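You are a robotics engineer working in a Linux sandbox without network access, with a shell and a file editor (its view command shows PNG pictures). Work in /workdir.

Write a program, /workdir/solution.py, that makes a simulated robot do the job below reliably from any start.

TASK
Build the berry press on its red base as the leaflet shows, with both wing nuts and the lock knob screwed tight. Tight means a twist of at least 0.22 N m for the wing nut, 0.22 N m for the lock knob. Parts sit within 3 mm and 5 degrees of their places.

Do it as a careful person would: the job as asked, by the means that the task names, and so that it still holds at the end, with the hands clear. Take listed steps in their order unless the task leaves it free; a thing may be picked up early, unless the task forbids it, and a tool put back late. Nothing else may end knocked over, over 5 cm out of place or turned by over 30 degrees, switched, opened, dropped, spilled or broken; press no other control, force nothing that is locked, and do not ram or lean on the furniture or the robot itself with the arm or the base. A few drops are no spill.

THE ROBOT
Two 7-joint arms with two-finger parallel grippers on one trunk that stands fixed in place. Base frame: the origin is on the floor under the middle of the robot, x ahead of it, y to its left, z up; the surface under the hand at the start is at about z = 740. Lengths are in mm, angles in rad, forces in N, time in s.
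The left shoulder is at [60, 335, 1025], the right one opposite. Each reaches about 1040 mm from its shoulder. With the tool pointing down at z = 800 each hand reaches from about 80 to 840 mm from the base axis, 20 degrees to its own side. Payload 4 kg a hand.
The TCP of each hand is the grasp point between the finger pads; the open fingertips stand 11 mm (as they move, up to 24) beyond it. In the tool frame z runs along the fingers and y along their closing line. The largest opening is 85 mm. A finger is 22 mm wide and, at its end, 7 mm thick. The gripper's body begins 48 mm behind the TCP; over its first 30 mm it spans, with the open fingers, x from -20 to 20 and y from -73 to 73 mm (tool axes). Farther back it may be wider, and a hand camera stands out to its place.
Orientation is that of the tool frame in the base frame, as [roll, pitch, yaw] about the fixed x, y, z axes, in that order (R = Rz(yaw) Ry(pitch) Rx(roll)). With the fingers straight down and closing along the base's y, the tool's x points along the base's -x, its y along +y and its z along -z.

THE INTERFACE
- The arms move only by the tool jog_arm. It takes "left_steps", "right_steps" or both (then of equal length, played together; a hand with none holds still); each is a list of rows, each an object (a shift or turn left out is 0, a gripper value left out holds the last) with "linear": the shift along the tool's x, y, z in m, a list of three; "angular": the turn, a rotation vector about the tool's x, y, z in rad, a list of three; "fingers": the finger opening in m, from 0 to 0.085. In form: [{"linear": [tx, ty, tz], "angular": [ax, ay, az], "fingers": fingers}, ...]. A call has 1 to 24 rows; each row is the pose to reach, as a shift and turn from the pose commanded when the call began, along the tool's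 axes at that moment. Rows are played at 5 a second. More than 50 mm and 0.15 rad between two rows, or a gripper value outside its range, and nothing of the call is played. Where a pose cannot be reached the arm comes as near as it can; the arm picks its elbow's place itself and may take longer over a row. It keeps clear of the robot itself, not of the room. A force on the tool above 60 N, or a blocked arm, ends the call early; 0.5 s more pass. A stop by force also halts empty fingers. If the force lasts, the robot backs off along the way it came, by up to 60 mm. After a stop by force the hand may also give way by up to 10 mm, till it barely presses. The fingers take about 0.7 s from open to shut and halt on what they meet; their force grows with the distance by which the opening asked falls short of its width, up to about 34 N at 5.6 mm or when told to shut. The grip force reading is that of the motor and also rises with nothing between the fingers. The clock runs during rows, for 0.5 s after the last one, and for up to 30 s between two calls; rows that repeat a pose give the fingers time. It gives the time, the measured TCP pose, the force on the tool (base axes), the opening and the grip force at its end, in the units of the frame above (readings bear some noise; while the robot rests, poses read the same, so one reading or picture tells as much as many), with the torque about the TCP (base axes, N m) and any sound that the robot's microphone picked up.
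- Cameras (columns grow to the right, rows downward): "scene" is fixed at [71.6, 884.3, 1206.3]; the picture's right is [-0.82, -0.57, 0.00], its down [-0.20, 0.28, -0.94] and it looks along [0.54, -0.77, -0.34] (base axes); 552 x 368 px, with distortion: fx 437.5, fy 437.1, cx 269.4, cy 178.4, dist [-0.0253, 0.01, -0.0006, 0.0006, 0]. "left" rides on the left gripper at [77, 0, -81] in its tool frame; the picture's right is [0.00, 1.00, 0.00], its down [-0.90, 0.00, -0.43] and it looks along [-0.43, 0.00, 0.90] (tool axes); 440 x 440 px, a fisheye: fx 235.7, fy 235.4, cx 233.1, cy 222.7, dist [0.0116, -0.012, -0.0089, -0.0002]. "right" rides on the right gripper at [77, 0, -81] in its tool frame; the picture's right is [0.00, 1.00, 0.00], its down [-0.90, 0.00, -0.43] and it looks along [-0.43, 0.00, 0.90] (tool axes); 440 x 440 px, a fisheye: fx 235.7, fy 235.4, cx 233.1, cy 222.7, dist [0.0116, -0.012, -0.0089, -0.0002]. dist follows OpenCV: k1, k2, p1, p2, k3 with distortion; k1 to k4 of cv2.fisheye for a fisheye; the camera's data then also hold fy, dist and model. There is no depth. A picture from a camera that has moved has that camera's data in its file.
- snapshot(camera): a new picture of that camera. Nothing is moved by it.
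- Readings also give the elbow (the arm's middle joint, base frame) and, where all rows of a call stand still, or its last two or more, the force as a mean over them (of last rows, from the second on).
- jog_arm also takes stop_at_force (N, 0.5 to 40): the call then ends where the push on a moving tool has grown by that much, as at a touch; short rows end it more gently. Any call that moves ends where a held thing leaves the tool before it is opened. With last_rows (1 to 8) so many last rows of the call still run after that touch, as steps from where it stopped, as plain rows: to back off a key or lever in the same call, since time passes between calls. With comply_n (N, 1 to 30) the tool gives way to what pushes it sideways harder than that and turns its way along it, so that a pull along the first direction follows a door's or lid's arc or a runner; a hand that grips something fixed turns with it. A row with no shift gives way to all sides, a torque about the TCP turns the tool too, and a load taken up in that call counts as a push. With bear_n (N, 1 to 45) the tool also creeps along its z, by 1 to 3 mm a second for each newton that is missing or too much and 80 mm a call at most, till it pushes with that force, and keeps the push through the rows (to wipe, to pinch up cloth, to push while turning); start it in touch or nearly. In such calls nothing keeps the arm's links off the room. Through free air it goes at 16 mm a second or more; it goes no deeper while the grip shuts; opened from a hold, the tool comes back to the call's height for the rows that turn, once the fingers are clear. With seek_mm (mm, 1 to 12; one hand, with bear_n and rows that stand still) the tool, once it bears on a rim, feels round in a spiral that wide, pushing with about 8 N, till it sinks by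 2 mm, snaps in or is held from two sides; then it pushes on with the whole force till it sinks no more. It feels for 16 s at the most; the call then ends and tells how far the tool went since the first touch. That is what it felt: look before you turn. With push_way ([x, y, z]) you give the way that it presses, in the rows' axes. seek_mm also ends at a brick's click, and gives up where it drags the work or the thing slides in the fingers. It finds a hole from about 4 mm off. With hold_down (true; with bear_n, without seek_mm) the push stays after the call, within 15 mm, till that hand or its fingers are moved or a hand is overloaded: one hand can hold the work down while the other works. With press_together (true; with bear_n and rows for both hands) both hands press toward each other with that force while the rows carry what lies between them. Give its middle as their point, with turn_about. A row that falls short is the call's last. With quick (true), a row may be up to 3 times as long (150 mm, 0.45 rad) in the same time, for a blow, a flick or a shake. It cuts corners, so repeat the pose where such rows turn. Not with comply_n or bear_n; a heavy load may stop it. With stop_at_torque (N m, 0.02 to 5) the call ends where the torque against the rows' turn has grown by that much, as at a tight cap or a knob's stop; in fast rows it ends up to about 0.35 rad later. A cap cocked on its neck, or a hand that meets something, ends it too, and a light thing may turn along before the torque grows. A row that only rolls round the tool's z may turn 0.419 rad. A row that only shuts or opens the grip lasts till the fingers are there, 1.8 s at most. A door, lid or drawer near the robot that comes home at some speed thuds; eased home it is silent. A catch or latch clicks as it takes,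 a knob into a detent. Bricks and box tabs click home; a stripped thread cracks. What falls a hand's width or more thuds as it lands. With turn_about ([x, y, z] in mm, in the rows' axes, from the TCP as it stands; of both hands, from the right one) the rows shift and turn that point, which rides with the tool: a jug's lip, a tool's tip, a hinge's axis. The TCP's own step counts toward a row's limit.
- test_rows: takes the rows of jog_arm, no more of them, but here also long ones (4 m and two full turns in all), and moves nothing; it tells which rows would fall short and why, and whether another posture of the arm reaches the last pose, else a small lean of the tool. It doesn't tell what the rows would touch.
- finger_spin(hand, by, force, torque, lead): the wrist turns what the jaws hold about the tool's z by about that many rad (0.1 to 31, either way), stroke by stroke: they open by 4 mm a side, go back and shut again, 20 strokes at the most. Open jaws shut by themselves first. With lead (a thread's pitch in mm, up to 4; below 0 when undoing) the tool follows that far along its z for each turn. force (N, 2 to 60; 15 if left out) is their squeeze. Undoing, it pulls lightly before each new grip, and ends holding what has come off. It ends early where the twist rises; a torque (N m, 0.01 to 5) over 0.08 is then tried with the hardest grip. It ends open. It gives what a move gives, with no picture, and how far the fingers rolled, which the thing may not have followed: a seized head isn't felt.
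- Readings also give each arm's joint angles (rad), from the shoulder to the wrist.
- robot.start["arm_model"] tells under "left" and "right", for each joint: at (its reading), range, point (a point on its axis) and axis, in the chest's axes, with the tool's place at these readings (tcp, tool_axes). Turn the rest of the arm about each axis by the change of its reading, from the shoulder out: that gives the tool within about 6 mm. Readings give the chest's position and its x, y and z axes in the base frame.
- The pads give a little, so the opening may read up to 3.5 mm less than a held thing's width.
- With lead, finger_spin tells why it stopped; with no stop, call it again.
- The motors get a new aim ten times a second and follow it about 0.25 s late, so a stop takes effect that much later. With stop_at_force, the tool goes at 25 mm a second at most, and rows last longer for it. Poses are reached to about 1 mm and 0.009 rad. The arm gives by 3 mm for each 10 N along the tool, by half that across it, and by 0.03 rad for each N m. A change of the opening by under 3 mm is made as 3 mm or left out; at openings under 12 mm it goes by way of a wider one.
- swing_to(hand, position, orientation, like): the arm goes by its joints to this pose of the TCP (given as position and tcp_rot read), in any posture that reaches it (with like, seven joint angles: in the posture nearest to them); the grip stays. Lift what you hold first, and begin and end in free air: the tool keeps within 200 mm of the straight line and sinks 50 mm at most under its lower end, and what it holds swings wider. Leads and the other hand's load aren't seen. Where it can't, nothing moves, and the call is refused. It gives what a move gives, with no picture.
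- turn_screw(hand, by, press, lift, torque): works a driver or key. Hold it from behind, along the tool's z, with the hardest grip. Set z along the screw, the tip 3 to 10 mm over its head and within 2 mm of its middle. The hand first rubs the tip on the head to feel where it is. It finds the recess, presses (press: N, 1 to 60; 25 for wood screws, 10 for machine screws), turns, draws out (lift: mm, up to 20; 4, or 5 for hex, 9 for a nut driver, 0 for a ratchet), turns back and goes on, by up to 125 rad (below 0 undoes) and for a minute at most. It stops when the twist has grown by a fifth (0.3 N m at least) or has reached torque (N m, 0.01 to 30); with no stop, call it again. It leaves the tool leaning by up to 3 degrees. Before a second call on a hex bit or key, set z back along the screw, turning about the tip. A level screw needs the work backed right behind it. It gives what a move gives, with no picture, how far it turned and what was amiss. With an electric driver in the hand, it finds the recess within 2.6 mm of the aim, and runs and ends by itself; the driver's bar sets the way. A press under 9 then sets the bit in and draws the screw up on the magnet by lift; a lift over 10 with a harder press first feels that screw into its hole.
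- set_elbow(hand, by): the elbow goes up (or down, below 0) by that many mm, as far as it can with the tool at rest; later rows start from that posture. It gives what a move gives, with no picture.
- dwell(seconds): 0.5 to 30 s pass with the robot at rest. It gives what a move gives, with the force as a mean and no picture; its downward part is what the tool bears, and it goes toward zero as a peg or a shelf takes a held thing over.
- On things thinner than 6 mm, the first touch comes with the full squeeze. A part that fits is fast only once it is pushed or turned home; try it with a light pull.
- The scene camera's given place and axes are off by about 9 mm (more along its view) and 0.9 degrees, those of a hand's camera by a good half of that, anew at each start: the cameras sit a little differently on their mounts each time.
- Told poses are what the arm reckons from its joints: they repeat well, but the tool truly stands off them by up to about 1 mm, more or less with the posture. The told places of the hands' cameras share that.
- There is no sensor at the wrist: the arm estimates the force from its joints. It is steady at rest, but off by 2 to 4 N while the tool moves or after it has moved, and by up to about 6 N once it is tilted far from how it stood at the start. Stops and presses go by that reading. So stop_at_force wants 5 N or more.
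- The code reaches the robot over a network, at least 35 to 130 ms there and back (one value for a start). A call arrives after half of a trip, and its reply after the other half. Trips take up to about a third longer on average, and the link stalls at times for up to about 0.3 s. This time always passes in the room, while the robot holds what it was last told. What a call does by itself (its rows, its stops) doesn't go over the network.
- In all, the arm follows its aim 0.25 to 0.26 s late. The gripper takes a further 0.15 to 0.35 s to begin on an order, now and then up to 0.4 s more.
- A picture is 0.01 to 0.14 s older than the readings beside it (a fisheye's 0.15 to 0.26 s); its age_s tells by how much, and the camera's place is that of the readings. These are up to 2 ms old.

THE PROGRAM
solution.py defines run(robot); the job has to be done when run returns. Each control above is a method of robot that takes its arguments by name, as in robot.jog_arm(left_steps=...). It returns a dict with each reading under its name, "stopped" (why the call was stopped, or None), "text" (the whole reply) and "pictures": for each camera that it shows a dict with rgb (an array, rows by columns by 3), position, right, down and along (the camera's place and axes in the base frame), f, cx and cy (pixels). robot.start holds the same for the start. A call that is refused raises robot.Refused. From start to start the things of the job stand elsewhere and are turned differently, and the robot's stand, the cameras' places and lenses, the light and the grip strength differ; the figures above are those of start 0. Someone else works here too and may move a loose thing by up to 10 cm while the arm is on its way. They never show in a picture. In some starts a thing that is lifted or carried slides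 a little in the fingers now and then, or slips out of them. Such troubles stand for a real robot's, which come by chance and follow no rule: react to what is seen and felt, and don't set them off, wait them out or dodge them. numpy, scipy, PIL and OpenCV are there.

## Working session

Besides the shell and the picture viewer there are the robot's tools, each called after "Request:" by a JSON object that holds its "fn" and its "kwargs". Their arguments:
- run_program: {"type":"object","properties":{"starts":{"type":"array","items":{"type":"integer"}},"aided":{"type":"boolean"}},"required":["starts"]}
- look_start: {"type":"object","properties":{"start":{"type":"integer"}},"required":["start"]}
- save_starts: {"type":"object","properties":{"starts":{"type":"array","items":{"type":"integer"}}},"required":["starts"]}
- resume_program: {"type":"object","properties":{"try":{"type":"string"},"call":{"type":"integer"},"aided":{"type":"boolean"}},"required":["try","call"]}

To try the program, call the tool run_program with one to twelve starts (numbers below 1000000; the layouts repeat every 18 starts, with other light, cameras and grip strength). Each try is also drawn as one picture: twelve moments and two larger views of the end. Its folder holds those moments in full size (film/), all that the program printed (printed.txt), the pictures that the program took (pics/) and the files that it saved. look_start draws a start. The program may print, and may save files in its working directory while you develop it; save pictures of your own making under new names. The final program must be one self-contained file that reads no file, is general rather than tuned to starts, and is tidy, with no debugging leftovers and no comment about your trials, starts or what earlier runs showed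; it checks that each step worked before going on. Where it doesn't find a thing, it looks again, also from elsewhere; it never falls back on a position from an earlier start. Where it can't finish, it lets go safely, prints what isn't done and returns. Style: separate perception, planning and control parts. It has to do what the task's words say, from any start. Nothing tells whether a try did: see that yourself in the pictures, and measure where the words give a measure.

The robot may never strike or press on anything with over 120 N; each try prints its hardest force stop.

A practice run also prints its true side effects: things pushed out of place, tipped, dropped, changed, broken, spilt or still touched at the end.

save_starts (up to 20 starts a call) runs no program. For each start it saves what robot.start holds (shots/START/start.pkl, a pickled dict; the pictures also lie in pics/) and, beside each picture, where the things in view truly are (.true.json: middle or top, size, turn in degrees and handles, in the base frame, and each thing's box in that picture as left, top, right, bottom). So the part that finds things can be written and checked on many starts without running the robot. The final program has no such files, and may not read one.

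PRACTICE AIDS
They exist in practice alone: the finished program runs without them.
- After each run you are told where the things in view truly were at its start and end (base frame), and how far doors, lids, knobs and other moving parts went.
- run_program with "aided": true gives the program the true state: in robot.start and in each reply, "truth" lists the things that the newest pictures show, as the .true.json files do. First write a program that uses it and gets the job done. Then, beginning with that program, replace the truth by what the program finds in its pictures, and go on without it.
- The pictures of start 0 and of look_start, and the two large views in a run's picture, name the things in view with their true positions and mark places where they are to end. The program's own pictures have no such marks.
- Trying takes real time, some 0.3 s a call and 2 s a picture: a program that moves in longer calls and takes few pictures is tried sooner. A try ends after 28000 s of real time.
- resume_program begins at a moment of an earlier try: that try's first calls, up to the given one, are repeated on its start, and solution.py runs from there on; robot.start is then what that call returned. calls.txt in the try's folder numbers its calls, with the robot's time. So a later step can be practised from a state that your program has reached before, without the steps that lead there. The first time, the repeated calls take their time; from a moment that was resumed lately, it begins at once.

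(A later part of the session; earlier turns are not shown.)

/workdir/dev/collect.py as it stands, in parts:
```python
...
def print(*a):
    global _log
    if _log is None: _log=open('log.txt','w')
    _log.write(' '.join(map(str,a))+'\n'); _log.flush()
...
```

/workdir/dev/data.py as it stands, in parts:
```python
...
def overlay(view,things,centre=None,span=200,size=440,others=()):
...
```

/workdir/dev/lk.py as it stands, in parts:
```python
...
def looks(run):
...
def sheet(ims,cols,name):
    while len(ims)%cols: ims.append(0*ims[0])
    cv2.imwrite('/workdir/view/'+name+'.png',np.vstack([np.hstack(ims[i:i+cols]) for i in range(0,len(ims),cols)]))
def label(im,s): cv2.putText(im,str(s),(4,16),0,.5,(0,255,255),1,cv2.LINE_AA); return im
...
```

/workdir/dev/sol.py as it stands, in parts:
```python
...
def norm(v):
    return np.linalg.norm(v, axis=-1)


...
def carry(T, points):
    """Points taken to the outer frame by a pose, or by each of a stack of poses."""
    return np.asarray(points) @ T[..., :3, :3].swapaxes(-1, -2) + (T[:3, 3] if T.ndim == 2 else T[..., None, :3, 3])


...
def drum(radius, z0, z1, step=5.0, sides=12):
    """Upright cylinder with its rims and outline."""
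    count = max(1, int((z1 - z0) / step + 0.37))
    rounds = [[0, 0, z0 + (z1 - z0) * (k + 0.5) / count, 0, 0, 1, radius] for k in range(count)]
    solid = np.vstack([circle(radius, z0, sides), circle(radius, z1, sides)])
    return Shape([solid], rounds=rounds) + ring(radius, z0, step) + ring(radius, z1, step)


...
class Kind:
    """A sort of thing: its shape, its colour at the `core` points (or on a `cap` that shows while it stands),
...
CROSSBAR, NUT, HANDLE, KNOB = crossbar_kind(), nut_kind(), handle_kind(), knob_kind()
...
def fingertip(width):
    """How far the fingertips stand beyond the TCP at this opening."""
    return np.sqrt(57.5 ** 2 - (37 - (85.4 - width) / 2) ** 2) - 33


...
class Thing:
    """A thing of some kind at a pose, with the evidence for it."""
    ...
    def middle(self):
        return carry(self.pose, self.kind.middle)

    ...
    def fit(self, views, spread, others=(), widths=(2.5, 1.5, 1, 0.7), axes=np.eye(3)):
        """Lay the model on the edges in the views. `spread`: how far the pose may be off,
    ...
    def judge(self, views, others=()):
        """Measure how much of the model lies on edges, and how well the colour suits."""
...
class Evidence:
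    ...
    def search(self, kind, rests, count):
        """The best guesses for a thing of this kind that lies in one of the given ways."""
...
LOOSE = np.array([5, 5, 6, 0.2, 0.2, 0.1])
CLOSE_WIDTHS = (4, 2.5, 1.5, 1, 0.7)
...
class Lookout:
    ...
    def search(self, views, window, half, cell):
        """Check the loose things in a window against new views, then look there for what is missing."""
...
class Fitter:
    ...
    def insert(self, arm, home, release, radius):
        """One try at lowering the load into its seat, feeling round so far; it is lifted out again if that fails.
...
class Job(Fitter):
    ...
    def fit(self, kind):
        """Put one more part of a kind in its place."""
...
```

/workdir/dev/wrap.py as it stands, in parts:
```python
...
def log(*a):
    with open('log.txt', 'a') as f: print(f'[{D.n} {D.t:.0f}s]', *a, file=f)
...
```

```bash
cd /workdir; sed -n 138,312p src/d_planning.py
```

```text
class Grasps:
    """Tool poses in a thing's frame, with the width that is held, the opening round it and a cost."""

    def __init__(self, poses, widths, openings, costs):
        self.poses, self.widths, self.openings, self.costs = map(np.array, (poses, widths, openings, costs))

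    def drawn_back(self, by):
        return Grasps(backed(self.poses, by), self.widths, self.openings, self.costs + 0.6 * by)

    def only(self, rows):
        return Grasps(self.poses[rows], self.widths[rows], self.openings[rows], self.costs[rows])


def pinches(kind, spots, closing, ahead, width, tilts, depths, plays=(12,), wanted_area=120, cost=0.0):
    """Grasps that close along an axis on spots of a thing; tilts (degrees) turn the fingers about that axis,
    depths say how far the tips pass the spot, plays how much wider the fingers come."""
    tip = fingertip(width)
    pad = lattice(np.arange(-9.75, 10, 1.5), [width / 2 - 0.9], tip - np.arange(1.25, 30, 1.5))
    rows = []
    for spot, tilt, depth in itertools.product(spots, np.radians(tilts), depths):
        z = Rotation.from_rotvec(closing * tilt).apply(ahead)
        for side in (1, -1):
            G = aimed(spot + z * (depth - tip), z, np.cross(side * closing, z))
            area = min((kind.shape.gap(carry(G, pad * [1, s, 1]), 0, 1) < 0).sum() * 2.25 for s in (1, -1))
            for play in plays if area > 0.4 * wanted_area else ():
                balls = gripper_balls(width + play)
                points = np.vstack([carry(backed(G, back), balls[:, :3]) for back in (0, 12)])
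                if kind.shape.gap(points, np.tile(balls[:, 3], 2), 2).min() > 1.5:
                    rows.append((G, width, width + play, cost + 3 * ramp(area, wanted_area, 0) ** 2 * 2 + ramp(play, 14, 0)))
    return rows


def in_sight(points, width):
    """Which points, given in the tool frame, the hand's camera sees."""
    return (unit(points - CAMERA[:3, 3]) @ CAMERA[:3, 2] > 0.66) & ~gripper_shape(width).hides(points, CAMERA[:3, 3])


@functools.lru_cache(maxsize=None)
def grasps_of(kind):
    """The grasps on a kind of thing, leaving out those that its symmetry repeats."""
    def upright(rows, tilt_cost):
        return [(G, width, opening, cost + tilt_cost * np.arccos(np.clip(-G[2, 2], -1, 1))) for G, width, opening, cost in rows]

    few, many = [0, -12, 12, -24, 24, -36, 36], [0, 12, 24, 36, 48, 60, 75, 90]
    if kind is STAVE:
        rows = (pinches(kind, [Z * 55], Y, -Z, 36, range(0, 40, 10), (6, 9, 14), (7, 14))
                + pinches(kind, [Z * 46], X, -Z, 12, range(0, 90, 10), (8, 14), (10,), 240)
                + pinches(kind, [Z * 0, Z * 25], X, -Z, 12, (60, 90), (8,), (10,), 240))
        for tilt in (20, 30, 38, 45, 52, 60, 70, 80, 90):
            corner = 11 * heading(np.radians(tilt))
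            spots = [X * (corner[0] - 4.2) + Z * (corner[1] + lowest) for lowest in (46, 42, 37, 31, 24, 10, -11)]
            rows += pinches(kind, spots, Y, -Z, 36, [tilt], [0], (7, 14))
        foot = lattice([-6, 6], [-18, 18], [-50, -65, -80])
        rows = [(G, width, opening, cost + 1.5 * (1 - in_sight(carry(inverse(G), foot), width).mean())
                 + 2 * ramp(norm((G @ CAMERA)[:2, 3]), 70, 20)) for G, width, opening, cost in rows]
    elif kind is HOOP:
        rows = upright(pinches(kind, [X * 62.8 + Z * 21], X, -Z, 19, few, (6, 8), (12,), 12), 1)
    elif kind is SLEEVE:
        rows = upright(pinches(kind, [X * 44.2 + Z * 121], X, -Z, 4.6, few + [-50, 50, -65, 65], (5, 8), (12,), 30), 1)
    elif kind is PLUNGER:
        rows = upright(pinches(kind, [Z * 116], X, -Z, 31, many, (6, 12), (8, 16), 90), 1)
    elif kind is CROSSBAR:
        rows = upright(pinches(kind, [Z * 78], X, -Z, 10, many[:5], (4, 6.5), (16,), 110)
                       + pinches(kind, [Z * 78], Y, -Z, 10, many[:5], (4, 6.5), (16,), 110, cost=0.6)
                       + pinches(kind, [Z * 51.5], X, -Z, 14, (75, 82, 90, 98), (5, 9), (18,), 100, cost=0.8), 1)
    elif kind is NUT:
        rows = upright(pinches(kind, [Z * 20.5], X, -Z, 43.6, (0, 12, 24, 156, 168, 180), (7, 10), (10,), 4), 1)
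        for lean in (0, 8, -8, 16, -16, 25, -25, 35):
            spot = Y * (8.5 - 11 * abs(np.sin(np.radians(lean)))) + Z * (20.5 - 5 * np.sign(lean))
            level = pinches(kind, [spot], X, -Z, 43.6, [90 - lean], [0], (10,), 4, cost=abs(lean) / 5)
            rolls = () if lean else (NUT_ROLL, -NUT_ROLL)
            rows += level + [(pose(turn=Z * roll) @ G, 42, 54, cost + 1) for G, _, _, cost in level for roll in rolls]
    elif kind is HANDLE:
        rolls = [Rotation.from_rotvec(X * roll).apply([Y, -Z]) for roll in (1.25, np.pi / 2, np.pi - 1.25)]
        rows = upright(pinches(kind, [Z * 9.25], Y, -Z, 23, many[:5], (2, 5, 7), (14,), 200)
                       + pinches(kind, [Z * 9.25], Z, -Y, 18.5, many[:3], (5, 8), (14,), 200), 1)
        rows += [row for y, z in rolls for row in pinches(kind, [X * 27 + Z * 9.25], y, z, 7.6, (0, 20), (7, 9), (10,), 40, cost=2)]
    else:
        rows = upright(pinches(kind, [Z * 19], X, -Z, 29, many + [110, 135, 160, 180], (4, 7), (14,), 50), 1)
        rows += pinches(kind, [Z * 15.5], X, -Z, 29, (118, 125, 132), (3, 5), (14,), 25, cost=3)
        rows = [(G, width, opening, cost + 2 * ramp(unit((G @ CAMERA)[:3, 3])[2], 0.8, 0.9)) for G, width, opening, cost in rows]
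    return Grasps(*zip(*rows))


def turns_of(kind):
    """The turns of a thing in itself that leave it as good for a grasp or a seat."""
    return np.array([pose(turn=Z * k * np.pi / 12) @ twin for k in range(24 if kind.round else 1) for twin in kind.twins])


class Seat:
    """Where a part goes: `on` what, how high over that thing's origin, how far above this it first
    meets the press (`entry`) and is clear of it all round, and where the hand may let go (the first is best)."""

    def __init__(self, on, height, entry, releases, clear=None):
        self.on, self.height, self.entry, self.releases = on, height, entry, releases
        self.clear = clear or entry + HOVER

    def places(self, seats, costs):
        """The poses in which to let go over these seats, their costs, and the rise from there to the hover."""
        places = np.concatenate([shifted(seats, Z * release) for release in self.releases])
        return places, np.concatenate([costs + k for k in range(len(self.releases))]), self.clear - self.releases[0]


SEATS = {STAVE: Seat(BASE, 97.5, 23, (13, 15.5), 128), HOOP: Seat(BASE, 136, 19, (7, 10)), SLEEVE: Seat(BASE, 40, 119, (5, 9)),
         PLUNGER: Seat(BASE, 40, 125, (1,)), CROSSBAR: Seat(BASE, BAR_HEIGHT, 28, (1,)), NUT: Seat(BASE, 213.75, 4.25, (0.5,)),
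         HANDLE: Seat(CROSSBAR, 70, 29, (1,)), KNOB: Seat(CROSSBAR, 95.5, 3.5, (0.5,))}
PARTS = list(SEATS)


def seats_of(kind, carrier):
    if kind is STAVE:
        spots = [pose(turn=Z * k * np.pi / 4) @ pose(X * SLOT_RADIUS) for k in range(8)]
    elif kind is NUT:
        spots = [pose(X * x, Z * k * np.pi / 8) for x in (POST_X, -POST_X) for k in range(8)]
    else:
        spots = [np.eye(4)]
    return shifted(carrier.pose @ np.array(spots), Z * SEATS[kind].height)


class Twist:
    """How a nut or knob is turned: how far it sinks, the height of its centre when it is down, the fingers' opening,
    how far their tips may pass that centre, the hand's possible rolls, and half a stroke.
    A fork turns about the tool's axis and is lifted between strokes; a grip turns about the thread's."""

    def __init__(self, sink, centre, opening, depths, rolls, window, fork):
        self.sink, self.centre, self.opening = sink, centre, opening
        self.depths, self.rolls, self.window, self.fork = depths, rolls, window, fork

    def turned(self, tool, centre, angle):
        return turned(tool, angle * (tool[:3, 2] if self.fork else -Z), centre)

    def rehearsal(self, tool, centre):
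        """Poses that stand for all that the hand does."""
        there = [self.turned(tool, centre, angle) for angle in np.linspace(-self.window, self.window, 13)]
        back = [backed(T, 36 * self.fork) for T in there]
        return np.array(there[6:] + back[::-1] + there[:7] + [backed(tool, 45)])


TWISTS = {NUT: Twist(8.25, 15, 25, (7.5, 5, 2.5), np.arange(8) * np.pi / 4, 1.95, True),
          KNOB: Twist(7, 23, 40, (13, 10), (0, np.pi), 0.9, False)}


def pushed(thing, contact, way, runs):
    """The poses of a thing that a fingertip pushes along the table, without slipping, by these runs."""
    T, poses = thing.pose, []
    spread = 0.7 * norm((carry(T, thing.kind.corners) - thing.middle)[:, :2]).max()
    for done, run in zip([0, *runs], runs):
        finger = contact + way * done
        lever = (finger - carry(T, thing.kind.middle)) * [1, 1, 0]
        spin = np.cross(lever, way) * (run - done) / (spread ** 2 + lever @ lever)
        T = shifted(turned(T, spin, finger), way * (run - done))
        poses.append(T)
    return np.array(poses)


class Ways:
    """A table of ways to have a hand at a thing; each column is an array."""

    def __init__(self, **columns):
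        self.__dict__.update(columns)

    def __len__(self):
        return len(self.cost)

    def __bool__(self):
        return np.size(self.cost) > 0

    def __getitem__(self, rows):
        return Ways(**{name: column[rows] for name, column in self.__dict__.items()})

    def cheapest_first(self):
        return self[np.argsort(self.cost)[:np.isfinite(self.cost).sum()]]
```

```bash
cd /workdir; sed -n 312,607p src/d_planning.py
```

```text
class Room:
    """What is known of the room: the table, the things on it, the walls round it, and the arms."""

    def __init__(self, table, arms):
        self.table, self.arms, self.things = table, arms, []
        self.floor, self.failures, self.shoved_from = TABLE_Z, [], []
        self.homes = {arm: self.parking(arm.chain) for arm in arms}

    def parking(self, chain):
        """A pose and posture in which an arm waits, as far out to its side as the walls allow."""
        for ahead, out in ((130, 210), (190, 150), (230, 70), (240, 0)):
            home = aimed(chain.shoulder + [ahead, out * np.sign(chain.shoulder[1]), 70], -Z, X)
            if self.hand_gap(home[None], 85, cap=60)[0] > 50:
                break
        return home, chain.postures(home[None])[0][0, 0]

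    def without(self, *things):
        return [thing for thing in self.things if thing not in things]

    def gap(self, points, radii, skip=(), cap=8.0):
        """Free room round each of several sets of balls (the last two axes of `points` are one set).
        The table's height is known so well that the room over it counts double."""
        flat = points.reshape(-1, 3)
        radii = np.broadcast_to(radii, points.shape[:-1]).ravel()
        x, y, _ = carry(inverse(self.table.pose), flat).T
        beside = np.maximum(abs(x) - TABLE_HALF[0], abs(y) - TABLE_HALF[1])
        walls = np.minimum(TABLE_HALF[0] - x, np.minimum(TABLE_HALF[1] + y, TABLE_HALF[1] + 200 - y))
        gaps = np.minimum(np.minimum(np.maximum(2 * (flat[:, 2] - self.floor) - radii, beside), walls) - radii, cap)
        for thing in self.without(*skip):
            gaps = np.minimum(gaps, thing.gap(flat, radii, cap))
        return gaps.reshape(points.shape[:-1]).min(-1)

    def hand_gap(self, tools, widths, skip=(), cap=8.0):
        gaps, widths = np.zeros(len(tools)), np.broadcast_to(widths, len(tools))
        for width in np.unique(widths):
            balls, rows = gripper_balls(width), np.nonzero(widths == width)[0]
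            for part in np.array_split(rows, len(rows) // 400 + 1):
                gaps[part] = self.gap(carry(tools[part], balls[:, :3]), balls[:, 3], skip, cap)
        return gaps

    def arm_gap(self, arm, postures, tools, parked=False):
        """Free room round an arm's links, and between the arm with its hand and the rest of the robot,
        the other arm being where it is, or else parked."""
        other = self.arms[1 - self.arms.index(arm)]
        tool, posture = self.homes[other] if parked else (other.pose, other.posture)
        hand = np.array([[0, 0, -z] for z in (20, 90, 160, 230)] + [[60, 0, -115]])
        mine = arm.chain.arm_balls(postures)
        theirs = np.vstack([other.chain.arm_balls(posture[None])[0], carry(tool, hand),
                            np.linspace(arm.chain.shoulder, other.chain.shoulder, 8)[1:] - Z * 150])
        apart = norm(np.concatenate([mine, carry(tools, hand)], 1)[:, :, None] - theirs).min((1, 2))
        return np.minimum(self.gap(mine, ARM_RADIUS, cap=60), apart - 2 * ARM_RADIUS - 15)

    def reachable(self, arm, tools, detours=()):
        """The easiest posture at each tool pose from which the arm can also go to its detours, and its strain."""
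        postures, strains, choice = np.zeros((len(tools), 7)), np.full(len(tools), np.inf), np.zeros(len(tools), int)
        rows = np.nonzero(np.max([arm.chain.stretch(T) for T in (tools, *detours)], axis=0) < LONGEST_REACH)[0]
        if len(rows):
            q, strain = arm.chain.postures(tools[rows])
            for T in detours:
                there, more = arm.chain.postures(T[rows])
                strain = np.where(abs(there - q).max(-1) < 1.2, np.maximum(strain, more), np.inf)
            fine = np.nonzero(np.isfinite(strain))
            wall = carry(inverse(self.table.pose), arm.chain.elbows(q[fine]))[:, 1] + TABLE_HALF[1]
            strain[fine] += np.where(wall > ARM_RADIUS + 25, ramp(wall, 170, 80), np.inf)
            best = strain.argmin(1)
            postures[rows], strains[rows] = q[np.arange(len(q)), best], strain.min(1)
            choice[rows] = best
        for T in (tools, *detours[:1]):
            rows = np.nonzero(np.isfinite(strains))[0]
            if len(rows):
                there = arm.chain.postures(T[rows])[0][np.arange(len(rows)), choice[rows]]
                gap = self.arm_gap(arm, there, T[rows], parked=True)
                strains[rows] += np.where(gap > 20, ramp(gap, 60, 20), np.inf)
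        for failure in self.failures:
            strains += 3 * ramp(norm(tools[:, :3, 3] - failure[:3, 3]), 40, 15) * ramp(norm(norm((tools - failure)[:, :3, :3])), 0.7, 0.2)
        return postures, strains

    def ways(self, kind, places, costs, grasps, *demands, **more):
        """All free ways to hold a thing at some places, cheapest first."""
        turns = turns_of(kind)
        place, turn, grasp = np.indices((len(places), len(turns), len(grasps.poses))).reshape(3, -1)
        body = (places[:, None] @ turns)[place, turn]
        tool = body @ grasps.poses[grasp]
        low = carry(tool, [[0, 0, -112], [82, 0, -97]])[..., 2] - [44, 24]
        cost = grasps.costs[grasp] / 2 + np.array(costs)[place] + np.arccos(np.clip(-tool[:, 2, 2], -1, 1)) ** 2
        ways = Ways(place=place, grasp=grasp, body=body, tool=tool, cost=cost,
                    width=grasps.widths[grasp], opening=grasps.openings[grasp])
        return self.free(ways[(tool[:, 2, 2] < 0.1) & (low.min(1) > TABLE_Z)], *demands, **more)

    def free(self, ways, rise, arms, skip=(), slide=np.zeros(3), margin=1.0):
        """Those ways that an arm reaches and in which the hand touches nothing, be it open and drawing back,
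        or shut, sliding and rising; cheapest first."""
        found = []
        for arm in arms:
            posture, strain = self.reachable(arm, ways.tool, [backed(ways.tool, STAND_OFF), shifted(ways.tool, slide + rise * Z)])
            found.append(dict(ways.__dict__, arm=np.full(len(ways), arm), posture=posture,
                              cost=ways.cost + strain + 0.3 * arm.parked))
        ways = Ways(**{name: np.concatenate([part[name] for part in found]) for name in found[0]}).cheapest_first()
        moves = [(0, Z * 0), (None, Z * 0), (25, Z * 0), (50, Z * 0), (STAND_OFF, Z * 0), (None, slide + Z * 18), (None, slide + Z * 40)]
        moves += [(None, slide * share) for share in (0.5, 1) if slide.any()]
        for back, shift in moves:
            if len(ways):
                tools = shifted(backed(ways.tool, back or 0), shift)
                gap = self.hand_gap(tools, ways.width if back is None else ways.opening, skip)
                ways.cost = ways.cost + np.where(gap > (2.5 if back else margin), 0.7 * ramp(gap, 6, 1) ** 2, np.inf)
                ways = ways.cheapest_first()
        return ways

    def way_out(self, thing):
        """The shortest level slide (often none) after which a thing can be lifted, or None."""
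        skin = carry(thing.pose, thing.kind.skin)
        sunk = min(self.gap(skin[None] + Z * 3, 0.0, [thing])[0], 0)
        slides = [heading(angle) * far for far in (20, 40, 65, 95, 130) for angle in np.arange(16) * np.pi / 8]
        for slide in [np.zeros(3)] + slides:
            shifts = np.vstack([np.linspace(0, 1, 7)[1:, None] * slide + Z * 3, slide + Z * np.array([[8], [14], [22], [32], [45], [60]])])
            gaps = self.gap(skin + shifts[:, None], 0.0, [thing])
            if gaps.min() > max(sunk, -2) - 1.5 and (not slide.any() or gaps[6:].min() > 3):
                return slide
        return None

    def spots(self, kind, near, drop=0):
        """Free places on the table, or a little over it, where a thing can be let go for a new grasp; their costs,
        and the rise from there."""
        grid = carry(self.table.pose, lattice(np.arange(-300, 200, 25), np.arange(-500, 501, 25), [0]))
        free = np.min([thing.gap(grid + Z * z, 0.0, 250) for thing in self.things for z in (4, 45)], axis=0)
        edge = carry(inverse(self.table.pose), grid)[:, 0] + TABLE_HALF[0]
        extent = max(norm(kind.corners[:, :2]).max(), 0.7 * kind.radius)
        far = np.min([norm((grid - arm.chain.shoulder)[:, :2]) for arm in self.arms], axis=0)
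        costs = 2 * ramp(free - extent, 100, 15) + 2 * ramp(far, 540, 740) + 2 * ramp(far, 420, 300) \
            + ramp(edge - extent, 70, 20) + norm(grid - near) / 500
        costs[(free < extent + 15) | (edge < extent + 20)] = np.inf
        places, prices = [], []
        for _ in range(7):
            spot, cost = grid[costs.argmin()], costs.min()
            costs[norm(grid - spot) < 110] = np.inf
            for rest in kind.rests:
                for yaw in np.arange(1 if kind.round and abs(rest[2, 2]) > 0.99 else 12) * np.pi / 6:
                    places.append(pose(spot + Z * drop, Z * yaw) @ rest)
                    prices.append(cost + 2.5 * np.arccos(rest[2, 2]) ** 2)
        return np.array(places), np.array(prices), LIFT

    def best_pick(self, thing, places, costs, rise):
        """The best way to take a thing so that it can be put at one of the places, or None."""
        kind, slide, best = thing.kind, self.way_out(thing), None
        for shallower in (0, 2, 4) if slide is not None else ():
            if best and best.cost < min(costs) + 3 + shallower:
                break
            grasps = grasps_of(kind).drawn_back(shallower)
            picks = self.ways(kind, thing.pose[None], [norm(slide) / 20], grasps, LIFT, self.arms, [thing], slide)
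            order = list(dict.fromkeys(picks.grasp))
            for batch in (order[first:first + 16] for first in range(0, len(order), 16)):
                some = picks[np.isin(picks.grasp, batch)]
                if best and best.cost < some.cost[0] + min(costs) + 1:
                    break
                arms = [arm for arm in self.arms if arm in some.arm]
                puts = self.ways(kind, places, costs, grasps.only(batch), rise, arms, [thing], margin=2.5)
                match = (some.grasp[:, None] == np.array(batch)[puts.grasp]) & (some.arm[:, None] == puts.arm)
                some.cost = some.cost + np.where(match, puts.cost, np.inf).min(1, initial=np.inf)
                some = some.cheapest_first()
                if some and (not best or some.cost[0] < best.cost):
                    best = some[0]
                    best.thing, best.moves = thing, np.array([pose(3 * Z), pose(slide + 3 * Z)])
        return best

    def covered(self, thing, poses):
        """The share of a thing that would meet something if it were lifted from each of some poses."""
        skin = carry(poses, thing.kind.skin[::len(thing.kind.skin) // 50 + 1])
        return (self.gap(skin[:, :, None] + lattice([0], [0], [10, 21, 32, 43, 54]), 0.0, [thing], 5) < 4.5).mean(1)

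    def wriggle(self, thing, tool, width):
        """Small moves over the table that work a held thing free till it can be lifted; None if none are found."""
        skin, balls = carry(thing.pose, thing.kind.skin), gripper_balls(width)
        points, radii = np.vstack([skin, carry(tool, balls[:, :3])]), np.r_[np.zeros(len(skin)), balls[:, 3]]
        least = min(self.gap(points[None] + 3 * Z, radii, [thing])[0] - 0.5, 1.5)
        steps = [step for step in itertools.product((-1, 0, 1), repeat=4) if 0 < norm(step) < 1.5]
        trails = {(0, 0, 0, 0): [pose(3 * Z)]}
        front = list(trails)
        for _ in range(25):
            cells = []
            for cell, step in itertools.product(front, steps):
                x, y, z, spin = there = tuple(np.add(cell, step))
                if there not in trails and 0 <= z <= 3:
                    trails[there] = trails[cell] + [shifted(turned(np.eye(4), 0.09 * spin * Z, tool[:3, 3]), [7 * x, 7 * y, 3 + 5 * z])]
                    cells.append(there)
            moves = np.reshape([trails[cell][-1] for cell in cells], (-1, 4, 4))
            gaps = self.gap(carry(moves, points), radii, [thing], 5)
            free = np.nonzero(gaps > least)[0]
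            if not len(free):
                break
            covered = self.covered(thing, moves[free] @ thing.pose)
            order = np.argsort(covered + 0.1 * ramp(gaps[free], 5, 0))
            front = [cells[k] for k in free[order[:14]]]
            lift = shifted(np.array([moves[free[order[0]]] @ tool] * 3), lattice([0], [0], [20, 40, LIFT]))
            if covered[order[0]] == 0 and self.hand_gap(lift, width, [thing]).min() > 1:
                return np.array(trails[front[0]])
        return None

    def best_pull(self, thing):
        """The best way to take a thing that lies under others and has no straight way out, or None."""
        if not self.covered(thing, thing.pose[None])[0]:
            return None
        picks = self.ways(thing.kind, thing.pose[None], [0], grasps_of(thing.kind).drawn_back(1), LIFT, self.arms, [thing])
        for _ in range(4):
            if not picks or picks.cost[0] > HOPELESS:
                break
            pick = picks[0]
            pick.thing, pick.moves = thing, self.wriggle(thing, pick.tool, pick.width)
            if pick.moves is not None and pick.arm.chain.track(pick.posture, pick.moves @ pick.tool) is not None:
                return pick
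            picks = picks[norm(carry(picks.tool, [[0, 0, -100]])[:, 0] - carry(pick.tool, -100 * Z)) > 25]
        return None

    def grasp_costs(self, thing, poses, slide=np.zeros(3)):
        """What the easiest of a sample of grasps would cost with the thing at each of some poses; HOPELESS where none is free."""
        grasps = grasps_of(thing.kind).drawn_back(1.5)
        sample = np.random.RandomState(0).permutation(len(grasps.poses))[:480 // len(turns_of(thing.kind))]
        skins = carry(poses, thing.kind.skin) + slide
        lifts = np.min([self.gap(skins + Z * up, 0.0, [thing]) for up in (12, 25, 45)], axis=0) > 0
        costs = np.full(len(poses), HOPELESS)
        if lifts.any():
            ways = self.ways(thing.kind, poses[lifts], np.zeros(len(poses)), grasps.only(sample), LIFT, self.arms, [thing], slide)
            np.minimum.at(costs, np.nonzero(lifts)[0][ways.place], ways.cost)
        return costs

    def hemmed_in(self, thing, base):
        """Whether a part that lies near the base could not be taken once the parts before it are in."""
        if norm((thing.middle - base.pose[:3, 3])[:2]) > 250:
            return False
        later = copy.copy(self)
        earlier = [kind for kind in (STAVE, HOOP, CROSSBAR) if kind is STAVE or PARTS.index(kind) < PARTS.index(thing.kind)]
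        later.things = [other for other in self.things if other.kind not in PARTS]
        later.things += [Thing(kind, seat) for kind in earlier for seat in seats_of(kind, base)]
        slide = later.way_out(thing)
        return slide is None or later.grasp_costs(thing, thing.pose[None], slide)[0] == HOPELESS

    def awkward(self, thing, T):
        """How badly a thing would lie at this pose: far off, hemmed in, covered, near the table's edge, or where it was pushed from."""
        skin, middle = carry(T, thing.kind.skin[::4]), carry(T, thing.kind.middle)
        far = min(norm((middle - arm.chain.shoulder)[:2]) for arm in self.arms)
        edge = (TABLE_HALF - abs(carry(inverse(self.table.pose), skin)[:, :2])).min()
        hemmed = sum(ramp(other.gap(skin, 0.0, 90).mean(), 90, 0) * min(other.kind.high[2] / 100, 1) for other in self.without(thing))
        again = sum(ramp(norm(middle - spot), 40, 10) for spot in self.shoved_from)
        return 4 * ramp(far, 600, 900) + 3 * hemmed + 8 * self.covered(thing, T[None])[0] + 4 * ramp(edge, 70, 10) + 2 * again

    def shoves(self, thing):
        """Pushes along the table that meet nothing: (price, contact, slide, fingers' opening, the thing's pose afterwards)."""
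        skin, runs = carry(thing.pose, thing.kind.skin) - thing.middle, np.arange(10, 121, 10)
        sunk = min(self.gap(skin[None] + thing.middle + 3 * Z, 0.0, [thing])[0], 0)
        for way in circle(1, 0, 16):
            side = np.cross(Z, way)
            broad = np.ptp(skin @ side)
            for offset in (0, 0.33 * broad, -0.33 * broad)[:3 if broad > 60 and not (thing.kind.round and abs(thing.pose[2, 2]) > 0.9) else 1]:
                rears = [(skin @ way)[abs(skin @ side - offset - shift) < 7].min(initial=0) for shift in (-7, 7)]
                contact = thing.middle * [1, 1, 0] + side * offset + way * min(rears)
                poses = pushed(thing, contact, way, runs)
                free = self.gap(carry(poses, thing.kind.skin) + 3 * Z, 0.0, [thing]) > sunk - 1.5
                ends = np.arange(np.cumprod(free).sum())[:0:-2]
                if len(ends):
                    costs = ndimage.convolve1d(self.grasp_costs(thing, poses[ends]), [0.2, 0.6, 0.2])
                    prices = costs + [self.awkward(thing, T) for T in poses[ends]] + runs[ends] / 120 + np.ptp(rears) / 10
                    end = ends[prices.argmin()]
                    opening = 0 if offset or broad < 35 else 14 if broad < 80 else 40
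                    yield prices.min(), contact, way * runs[end], opening, poses[end]

    def best_shove(self, thing):
        """The best way to push a thing along the table with the fingertips to where it is easier to take, or None."""
        best = None
        for price, contact, slide, opening, end in sorted(self.shoves(thing), key=lambda shove: shove[0]):
            if best and best.cost < price + 1:
                break
            slide = slide + 8 * unit(slide)
            ways = self.free(self.behind(thing, contact, unit(slide), opening), LIFT, self.arms, [thing], slide)
            if ways and (not best or ways.cost[0] / 2 + price < best.cost):
                best = ways[0]
                best.cost, best.thing, best.moves, best.end = best.cost / 2 + price, thing, pose(slide)[None], end
        return best

    def behind(self, thing, contact, way, opening):
        """Ways to put the fingertips on the table just behind the spot at which a thing is to be pushed."""
        tools = np.array([aimed(Z * 0, out * np.sin(tilt) - Z * np.cos(tilt), out * flip) for out in circle(1, 0, 12)
                          for tilt in (0.01, 0.35, 0.6, 0.85) for flip in (1, -1)])
        balls, rows = gripper_balls(opening), []
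        tools = backed(tools, fingertip(opening))
        tools = shifted(tools, Z * (TABLE_Z + 2.5 - (carry(tools, balls[:, :3])[..., 2] - balls[:, 3]).min(1))[:, None])
        left = np.ones(len(tools), bool)
        for gap in (13, 19, 26, 34):
            there = shifted(tools, contact - way * gap)
            points = np.concatenate([carry(backed(there, back), balls[:, :3]) for back in (0, 15)], 1)
            clear = thing.gap(points.reshape(-1, 3), np.tile(balls[:, 3], 2 * len(tools)), 5).reshape(len(tools), -1).min(1) > 3
            rows += [(T, gap / 30 + abs(T[:3, 1] @ way) * (opening > 0) + 1 + T[2, 2]) for T in there[clear & left]]
            left &= ~clear
        return Ways(tool=np.reshape([T for T, _ in rows], (-1, 4, 4)), cost=np.array([cost for _, cost in rows]),
                    width=np.full(len(rows), opening), opening=np.full(len(rows), opening))
```

```bash
cd /workdir/dev; cat lk.py | head -60; cat d3.py; cat > /tmp/q1.py <<'EOF'
import sys,re; sys.path.insert(0,'/workdir/dev')
from lk import *
for run in ['017_start3020','017_start3034']:
    LS=looks(run); calls={int(l.split()[0]):l for l in open(f'/workdir/runs/{run}/calls.log')}
    for l in open(f'/workdir/runs/{run}/log.txt'):
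        if 'FETCH crossbar' in l:
            n=int(l[1:].split()[0]); L=[x for x in LS if x['call']>n][0]; c=L['call']
            T=[t[1] for t in L['things'] if t[0]=='crossbar'][0]
            tr=[t for t in L['truth'] if 'crossbar' in t['name'] and 'rest' not in t['name']][0]
            s=calls[c+5]; p=np.array(re.search(r'p\[(.*?)\]',s).group(1).split(),float); w=re.search(r' w([\d.]+)/',s).group(1)
            R=T[:3,:3]; z=L['tool'][:3,2]; tip=p+z*fingertip(14)
            print(run[-4:],n,'tip in bar frame',((tip-tr['centre'])@R+[0,0,49.5]).round(1),'tool z',(z@R).round(2),'x',(L['tool'][:3,0]@R).round(2),'w',w)
EOF
python3 /tmp/q1.py
```

```text
from data import *
import sol
from sol import *
KINDS={k.name:k for k in [*STOCK,LEAFLET,TABLE]}
def looks(run):
    d=glob.glob(f'/workdir/runs/{run}')[0]; out=[]
    with open(d+'/looks.pkl','rb') as f:
        while True:
            try: L=pickle.load(f)
            except EOFError: break
            v=View.__new__(View); v.__dict__.update(L['view']); v.rgb=cv2.imdecode(v.rgb,1); L['view']=v
            L['things']=[Thing(KINDS[t[0]],t[1]) for t in L['things']]; out.append(L)
    return out
def true_of(L,kind,near):
    c=[t for t in L['truth'] if NAMES.get(t['name'].split()[-1])==kind.name]
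    return min(c,key=lambda t:norm(t['centre']-near)) if c else None
def sheet(ims,cols,name):
    while len(ims)%cols: ims.append(0*ims[0])
    cv2.imwrite('/workdir/view/'+name+'.png',np.vstack([np.hstack(ims[i:i+cols]) for i in range(0,len(ims),cols)]))
def label(im,s): cv2.putText(im,str(s),(4,16),0,.5,(0,255,255),1,cv2.LINE_AA); return im
def state(run,call=10**9):
    d=glob.glob(f'/workdir/runs/{run}')[0]
    n=max(k for k in (int(f.split('_')[-1][:-4]) for f in glob.glob(d+'/state_*.pkl')) if k<=call)
    st=pickle.load(open(f'{d}/state_{n}.pkl','rb')); st['T']=[]
    for nme,T,su,co,sh in st['things']:
        t=Thing(KINDS[nme],T); t.support,t.colour,t.shown=su,co,sh; st['T'].append(t)
    st['tab']=Thing(TABLE,st['table']); return st
def pics(run,a,b,st,width=85):
    """views of the pictures between two calls"""
    d=glob.glob(f'/workdir/runs/{run}')[0]; out=[]
    rows=[l.split() for l in open(d+'/calls.log') if ' snapshot ' in l]
    files=sorted((int(f.split('/')[-1].split('_')[0]),f) for f in glob.glob(d+'/pics/*.json') if 'true' not in f)
    for r,(n,f) in zip(rows,[x for x in files if x[0]]):
        n=int(r[0])
        if a<=n<=b:
            p=json.load(open(f)); p['rgb']=cv2.imread(f[:-4]+'png')[...,::-1].copy(); side='left' in f.split('/')[-1]
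            tool=told_pose(p)@inverse(CAMERA); v=View(p,tool@st['arms'][1-side][0],[(width,tool)]); v.gain=st['arms'][1-side][1]; v.balance(st['table']); v.n=n; out.append(v)
    return out
from lk import *
import sys
run=sys.argv[1]; calls=[int(a) for a in sys.argv[3:]]; at=np.array(eval(sys.argv[2]),float); ims=[]
for L in looks(run):
    if L['call'] in calls:
        near=[t for t in L['things'] if norm((t.middle-at)[:2])<110 and t.kind is not LEAFLET]
        ims.append(label(overlay(L['view'],near,at,230,350),L['call']))
sheet(ims,3,'a')Traceback (most recent call last):
  File "/tmp/q1.py", line 8, in <module>
    T=[t[1] for t in L['things'] if t[0]=='crossbar'][0]
                                    ~^^^
TypeError: 'Thing' object is not subscriptable
```

```bash
cd /workdir/dev; sed -i "s/T=\[t\[1\] for t in L\['things'\] if t\[0\]=='crossbar'\]\[0\]/T=[t.pose for t in L['things'] if t.kind is CROSSBAR][0]/" /tmp/q1.py; python3 /tmp/q1.py; cat > /tmp/q2.py <<'EOF'
import sys; sys.path.insert(0,'/workdir/dev')
from lk import *
ims=[]
for run,cs in (('017_start3020',(564,651)),('017_start3034',(527,645))):
    for L in looks(run):
        if L['call'] in cs or L['call']-1 in cs:
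            b=[t for t in L['things'] if t.kind is CROSSBAR] or [Thing(CROSSBAR,L['tool']@L['load'][1])]
            at=carry(b[0].pose,Z*55.)
            ims.append(label(overlay(L['view'],[],at,130,440),L['call'])); ims.append(overlay(L['view'],b,at,130,440))
sheet(ims,4,'a')
EOF
python3 /tmp/q2.py; grep -n "def overlay" -A14 data.py
```

```text
3020 558 tip in bar frame [ 1.  -8.2 49.5] tool z [ 0.   -0.97 -0.26] x [ 0.01 -0.26  0.97] w 23.6
3020 581 tip in bar frame [ 0.8 -9.3 50.4] tool z [-0.   -0.97 -0.25] x [-0.    0.25 -0.97] w 22.9
3020 602 tip in bar frame [-0.1 -8.8 50. ] tool z [-0.   -0.97 -0.26] x [-0.   -0.26  0.97] w 23.2
3020 624 tip in bar frame [ 0.6 -8.3 50.5] tool z [ 0.   -0.97 -0.26] x [-0.    0.26 -0.97] w 22.9
3020 645 tip in bar frame [ 0.3 -9.6 52. ] tool z [ 0. -1. -0.] x [ 0. -0.  1.] w 23.2
3020 667 tip in bar frame [ 0.  -8.4 52.7] tool z [-0.   -1.    0.01] x [-0.01 -0.   -1.  ] w 23.2
3020 688 tip in bar frame [ 0.1 -8.2 50. ] tool z [ 0.   -0.97 -0.26] x [-0.01 -0.26  0.97] w 23.6
3020 710 tip in bar frame [-0.2 -8.5 50.8] tool z [ 0.   -0.97 -0.26] x [-0.    0.26 -0.97] w 22.9
3020 731 tip in bar frame [ 0.8 -8.6 52.1] tool z [-0. -1.  0.] x [-0.  0.  1.] w 23.2
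3020 753 tip in bar frame [ 0.9 -8.6 51.7] tool z [ 0. -1.  0.] x [ 0. -0. -1.] w 23.6
3020 774 tip in bar frame [ 1.3 -8.4 50.4] tool z [-0.   -0.97 -0.26] x [-0.01  0.26 -0.97] w 23.2
3020 795 tip in bar frame [-0.3 -7.8 49.1] tool z [ 0.   -0.97 -0.26] x [ 0.01 -0.26  0.97] w 23.9
24:def overlay(view,things,centre=None,span=200,size=440,others=()):
25-    import sol,cv2
26-    if centre is None: M=np.eye(3)[:2]*size/440
27-    else:
28-        c=view.project(np.array(centre,float)); k=size/(span*235/np.linalg.norm(view.eye-centre)); M=np.array([[k,0,size/2-k*c[0]],[0,k,size/2-k*c[1]]])
29-    im=cv2.warpAffine(np.clip(view.rgb*view.gain,0,255).astype(np.uint8)[...,::-1],M,(size,size),flags=cv2.INTER_CUBIC)
30-    for i,t in enumerate(things):
31-        P,_,_=t.lines_in(view,others)
32-        if len(P):
33-            for p in view.project(sol.carry(t.pose,P))@M[:,:2].T+M[:,2]: cv2.circle(im,tuple(int(a*16) for a in p),14,[(0,255,0),(255,0,0),(255,0,255),(255,255,0)][i%4],-1,cv2.LINE_AA,4)
34-    return im
35-def world(s):
36-    import sol
37-    table,L,F=pickle.load(open(f'/workdir/dev/cache_world{s}.pkl','rb')); K={k.name:k for k in sol.STOCK}; out=[sol.Thing(sol.LEAFLET,L)]
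38-    for n,T,sc in F: t=sol.Thing(K[n],T); t.support=sc; t.colour=t.shown=1; out.append(t)Traceback (most recent call last):
  File "/tmp/q1.py", line 10, in <module>
    s=calls[c+5]; p=np.array(re.search(r'p\[(.*?)\]',s).group(1).split(),float); w=re.search(r' w([\d.]+)/',s).group(1)
                             ^^^^^^^^^^^^^^^^^^^^^^^^^^^^^^^^
AttributeError: 'NoneType' object has no attribute 'group'
```

View /workdir/view/a.png

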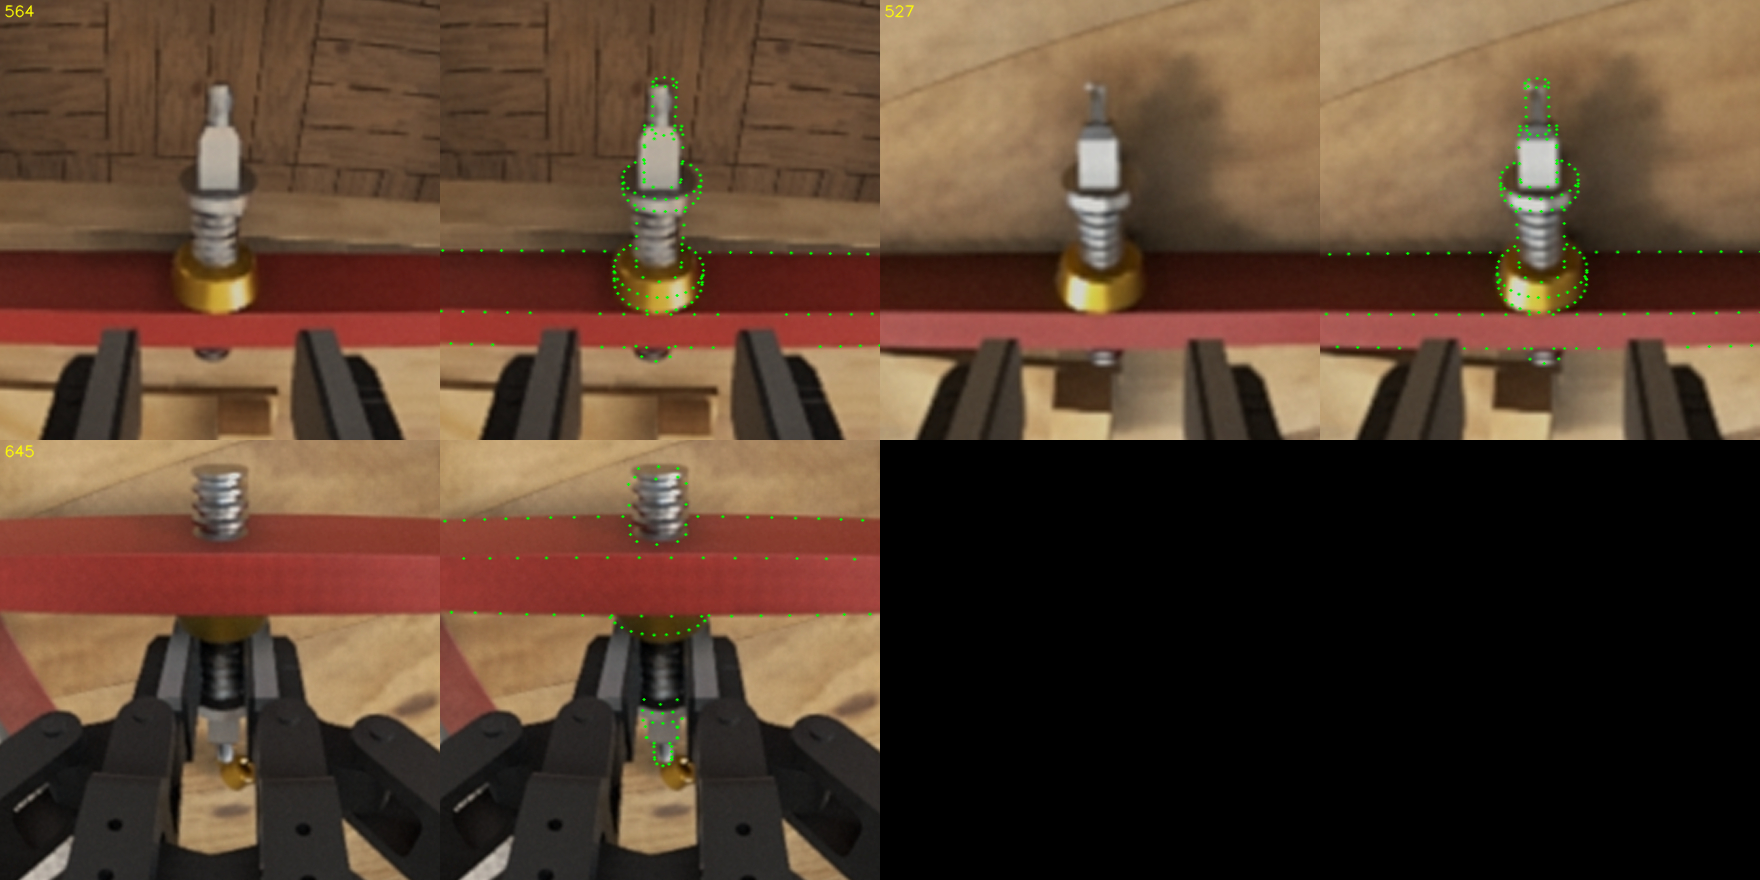

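```bash
cd /workdir/dev; cat > /tmp/q3.py <<'EOF'
import sys,re; sys.path.insert(0,'/workdir/dev')
from lk import *
cv2.setNumThreads(1)
data=[]
for run in ['017_start3020','017_start3034','017_start3022','017_start3023','017_start3021']:
    for L in looks(run):
        b=[t for t in L['things'] if t.kind is CROSSBAR]
        if b and norm(L['view'].eye-b[0].middle)<200 and b[0].middle[2]<900:
            t=Thing(CROSSBAR,b[0].pose).fit([L['view']],LOOSE*0.3,(),CLOSE_WIDTHS)
            if t.support>.5: data.append((L['view'],t.pose))
print(len(data))
def sc(shape):
    k=Kind('x',shape,None,[0,0,40]); return np.mean([Thing(k,T).judge([v]).support for v,T in data])
for r in (11,11.5,12,12.5,13,14): print(r,[f'{h}:{sc(drum(r,31,h,2)):.2f}' for h in (37,39,40,41,42,43,44,45)])
for r in (9.5,10,10.5,11,11.5): print('collar',r,[f'{a}-{b}:{sc(drum(r,a,b,2)):.2f}' for a,b in ((64,70),(65,70),(66,70),(67,70),(65,69),(66,69),(67,71))])
EOF
python3 /tmp/q3.py; sed -i "s/s=calls\[c+5\]; p=/s=calls[c+5]\n            if ' p[' not in s: continue\n            p=/; s/'017_start3020',//" /tmp/q1.py; python3 /tmp/q1.py; grep -h "FETCH crossbar" ../runs/014*/log.txt ../runs/017*/log.txt | grep -v "w 10" | wc -l;  grep "FETCH crossbar" ../runs/01[0-6]*/log.txt | grep -v "w 10" | cut -c1-150; grep -n "Z \* 51.5" /tmp/src_v4/d_planning.py
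```

```text
19
11 ['37:0.21', '39:0.22', '40:0.28', '41:0.38', '42:0.34', '43:0.28', '44:0.26', '45:0.26']
11.5 ['37:0.21', '39:0.22', '40:0.30', '41:0.40', '42:0.35', '43:0.29', '44:0.26', '45:0.26']
12 ['37:0.22', '39:0.25', '40:0.33', '41:0.41', '42:0.36', '43:0.30', '44:0.28', '45:0.27']
12.5 ['37:0.25', '39:0.28', '40:0.35', '41:0.41', '42:0.35', '43:0.32', '44:0.29', '45:0.28']
13 ['37:0.29', '39:0.31', '40:0.36', '41:0.38', '42:0.34', '43:0.34', '44:0.30', '45:0.30']
14 ['37:0.31', '39:0.31', '40:0.33', '41:0.33', '42:0.31', '43:0.33', '44:0.32', '45:0.30']
collar 9.5 ['64-70:0.42', '65-70:0.37', '66-70:0.40', '67-70:0.33', '65-69:0.36', '66-69:0.39', '67-71:0.37']
collar 10 ['64-70:0.46', '65-70:0.46', '66-70:0.49', '67-70:0.38', '65-69:0.41', '66-69:0.44', '67-71:0.34']
collar 10.5 ['64-70:0.49', '65-70:0.53', '66-70:0.55', '67-70:0.44', '65-69:0.45', '66-69:0.47', '67-71:0.33']
collar 11 ['64-70:0.48', '65-70:0.54', '66-70:0.55', '67-70:0.45', '65-69:0.45', '66-69:0.46', '67-71:0.31']
collar 11.5 ['64-70:0.41', '65-70:0.47', '66-70:0.47', '67-70:0.40', '65-69:0.40', '66-69:0.41', '67-71:0.29']
3034 523 tip in bar frame [ 0.1 -4.9 50.5] tool z [-0.01 -0.97 -0.26] x [-0.   -0.26  0.97] w 23.5
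3034 545 tip in bar frame [-0.1 -9.3 50.6] tool z [-0.   -0.97 -0.26] x [ 0.    0.26 -0.97] w 22.7
3034 567 tip in bar frame [-0.5 -4.4 49.9] tool z [ 0.   -0.96 -0.26] x [-0.   -0.26  0.96] w 23.5
3034 589 tip in bar frame [-0.6 -8.8 50.4] tool z [ 0.   -0.97 -0.26] x [-0.    0.26 -0.97] w 22.7
3034 610 tip in bar frame [-0.6 -5.1 50.9] tool z [-0. -1.  0.] x [ 0. -0.  1.] w 23.2
3034 631 tip in bar frame [ 0.4 -4.9 52.3] tool z [-0. -1.  0.] x [-0. -0. -1.] w 13.5
22
../runs/010_start1000/log.txt:[49 67s] FETCH crossbar at [ 124.7 -776.6  755. ] right tilt 30 w 14 cost 3.7 direct True slide [0. 0. 0.]
../runs/010_start1000/log.txt:[49 67s] FETCH crossbar at [ 124.7 -776.6  755. ] right tilt 30 w 14 cost 3.7 direct True slide [0. 0. 0.]
../runs/010_start1000/log.txt:[49 67s] FETCH crossbar at [ 124.7 -776.6  755. ] right tilt 30 w 14 cost 3.7 direct True slide [0. 0. 0.]
../runs/010_start1000/log.txt:[49 67s] FETCH crossbar at [ 124.7 -776.6  755. ] right tilt 30 w 14 cost 3.7 direct True slide [0. 0. 0.]
../runs/010_start1000/log.txt:[49 67s] FETCH crossbar at [ 124.7 -776.6  755. ] right tilt 30 w 14 cost 3.7 direct True slide [0. 0. 0.]
../runs/010_start1000/log.txt:[49 67s] FETCH crossbar at [ 124.7 -776.6  755. ] right tilt 30 w 14 cost 3.7 direct True slide [0. 0. 0.]
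../runs/010_start1000/log.txt:[49 67s] FETCH crossbar at [ 124.7 -776.6  755. ] right tilt 30 w 14 cost 3.7 direct True slide [0. 0. 0.]
../runs/010_start1000/log.txt:[49 67s] FETCH crossbar at [ 124.7 -776.6  755. ] right tilt 30 w 14 cost 3.7 direct True slide [0. 0. 0.]
../runs/010_start1000/log.txt:[49 67s] FETCH crossbar at [ 124.7 -776.6  755. ] right tilt 30 w 14 cost 3.7 direct True slide [0. 0. 0.]
../runs/010_start1000/log.txt:[49 67s] FETCH crossbar at [ 124.7 -776.6  755. ] right tilt 30 w 14 cost 3.7 direct True slide [0. 0. 0.]
../runs/010_start1000/log.txt:[49 67s] FETCH crossbar at [ 124.7 -776.6  755. ] right tilt 30 w 14 cost 3.7 direct True slide [0. 0. 0.]
../runs/010_start1000/log.txt:[49 67s] FETCH crossbar at [ 124.7 -776.6  755. ] right tilt 30 w 14 cost 3.7 direct True slide [0. 0. 0.]
../runs/014_start3016/log.txt:[537 796s] FETCH crossbar at [ 126.1 -777.7  755. ] right tilt 30 w 14 cost 3.1 direct True slide [0. 0. 0.]
../runs/014_start3016/log.txt:[558 823s] FETCH crossbar at [ 125.9 -778.1  755. ] right tilt 30 w 14 cost 3.4 direct True slide [0. 0. 0.]
../runs/014_start3016/log.txt:[580 860s] FETCH crossbar at [ 127.  -779.2  755. ] right tilt 0 w 14 cost 4.9 direct True slide [0. 0. 0.]
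../runs/016_start2006/log.txt:[635 1275s] FETCH crossbar at [ 703.3 -420.1  755. ] right tilt 0 w 14 cost 4.8 direct True slide [0. 0. 0.]
../runs/016_start2008/log.txt:[446 753s] FETCH crossbar at [ 125.5 -778.1  755. ] right tilt 30 w 14 cost 3.7 direct True slide [0. 0. 0.]
../runs/016_start2008/log.txt:[467 780s] FETCH crossbar at [ 124.5 -777.7  755. ] right tilt 30 w 14 cost 3.4 direct True slide [0. 0. 0.]
../runs/016_start2008/log.txt:[489 818s] FETCH crossbar at [ 124.5 -777.7  755. ] right tilt 0 w 14 cost 4.9 direct True slide [0. 0. 0.]
../runs/016_start2008/log.txt:[517 858s] FETCH crossbar at [ 240.3 -753.4  755. ] right tilt 30 w 14 cost 3.1 direct True slide [0. 0. 0.]
../runs/016_start2008/log.txt:[538 890s] FETCH crossbar at [ 240.4 -753.5  755. ] right tilt 30 w 14 cost 3.7 direct True slide [0. 0. 0.]
../runs/016_start2008/log.txt:[559 922s] FETCH crossbar at [ 240.9 -753.1  755. ] right tilt 0 w 14 cost 4.9 direct True slide [0. 0. 0.]
../runs/016_start2009/log.txt:[434 774s] FETCH crossbar at [ 404.8 -418.6  755. ] right tilt 0 w 14 cost 5.2 direct True slide [0. 0. 0.]
```

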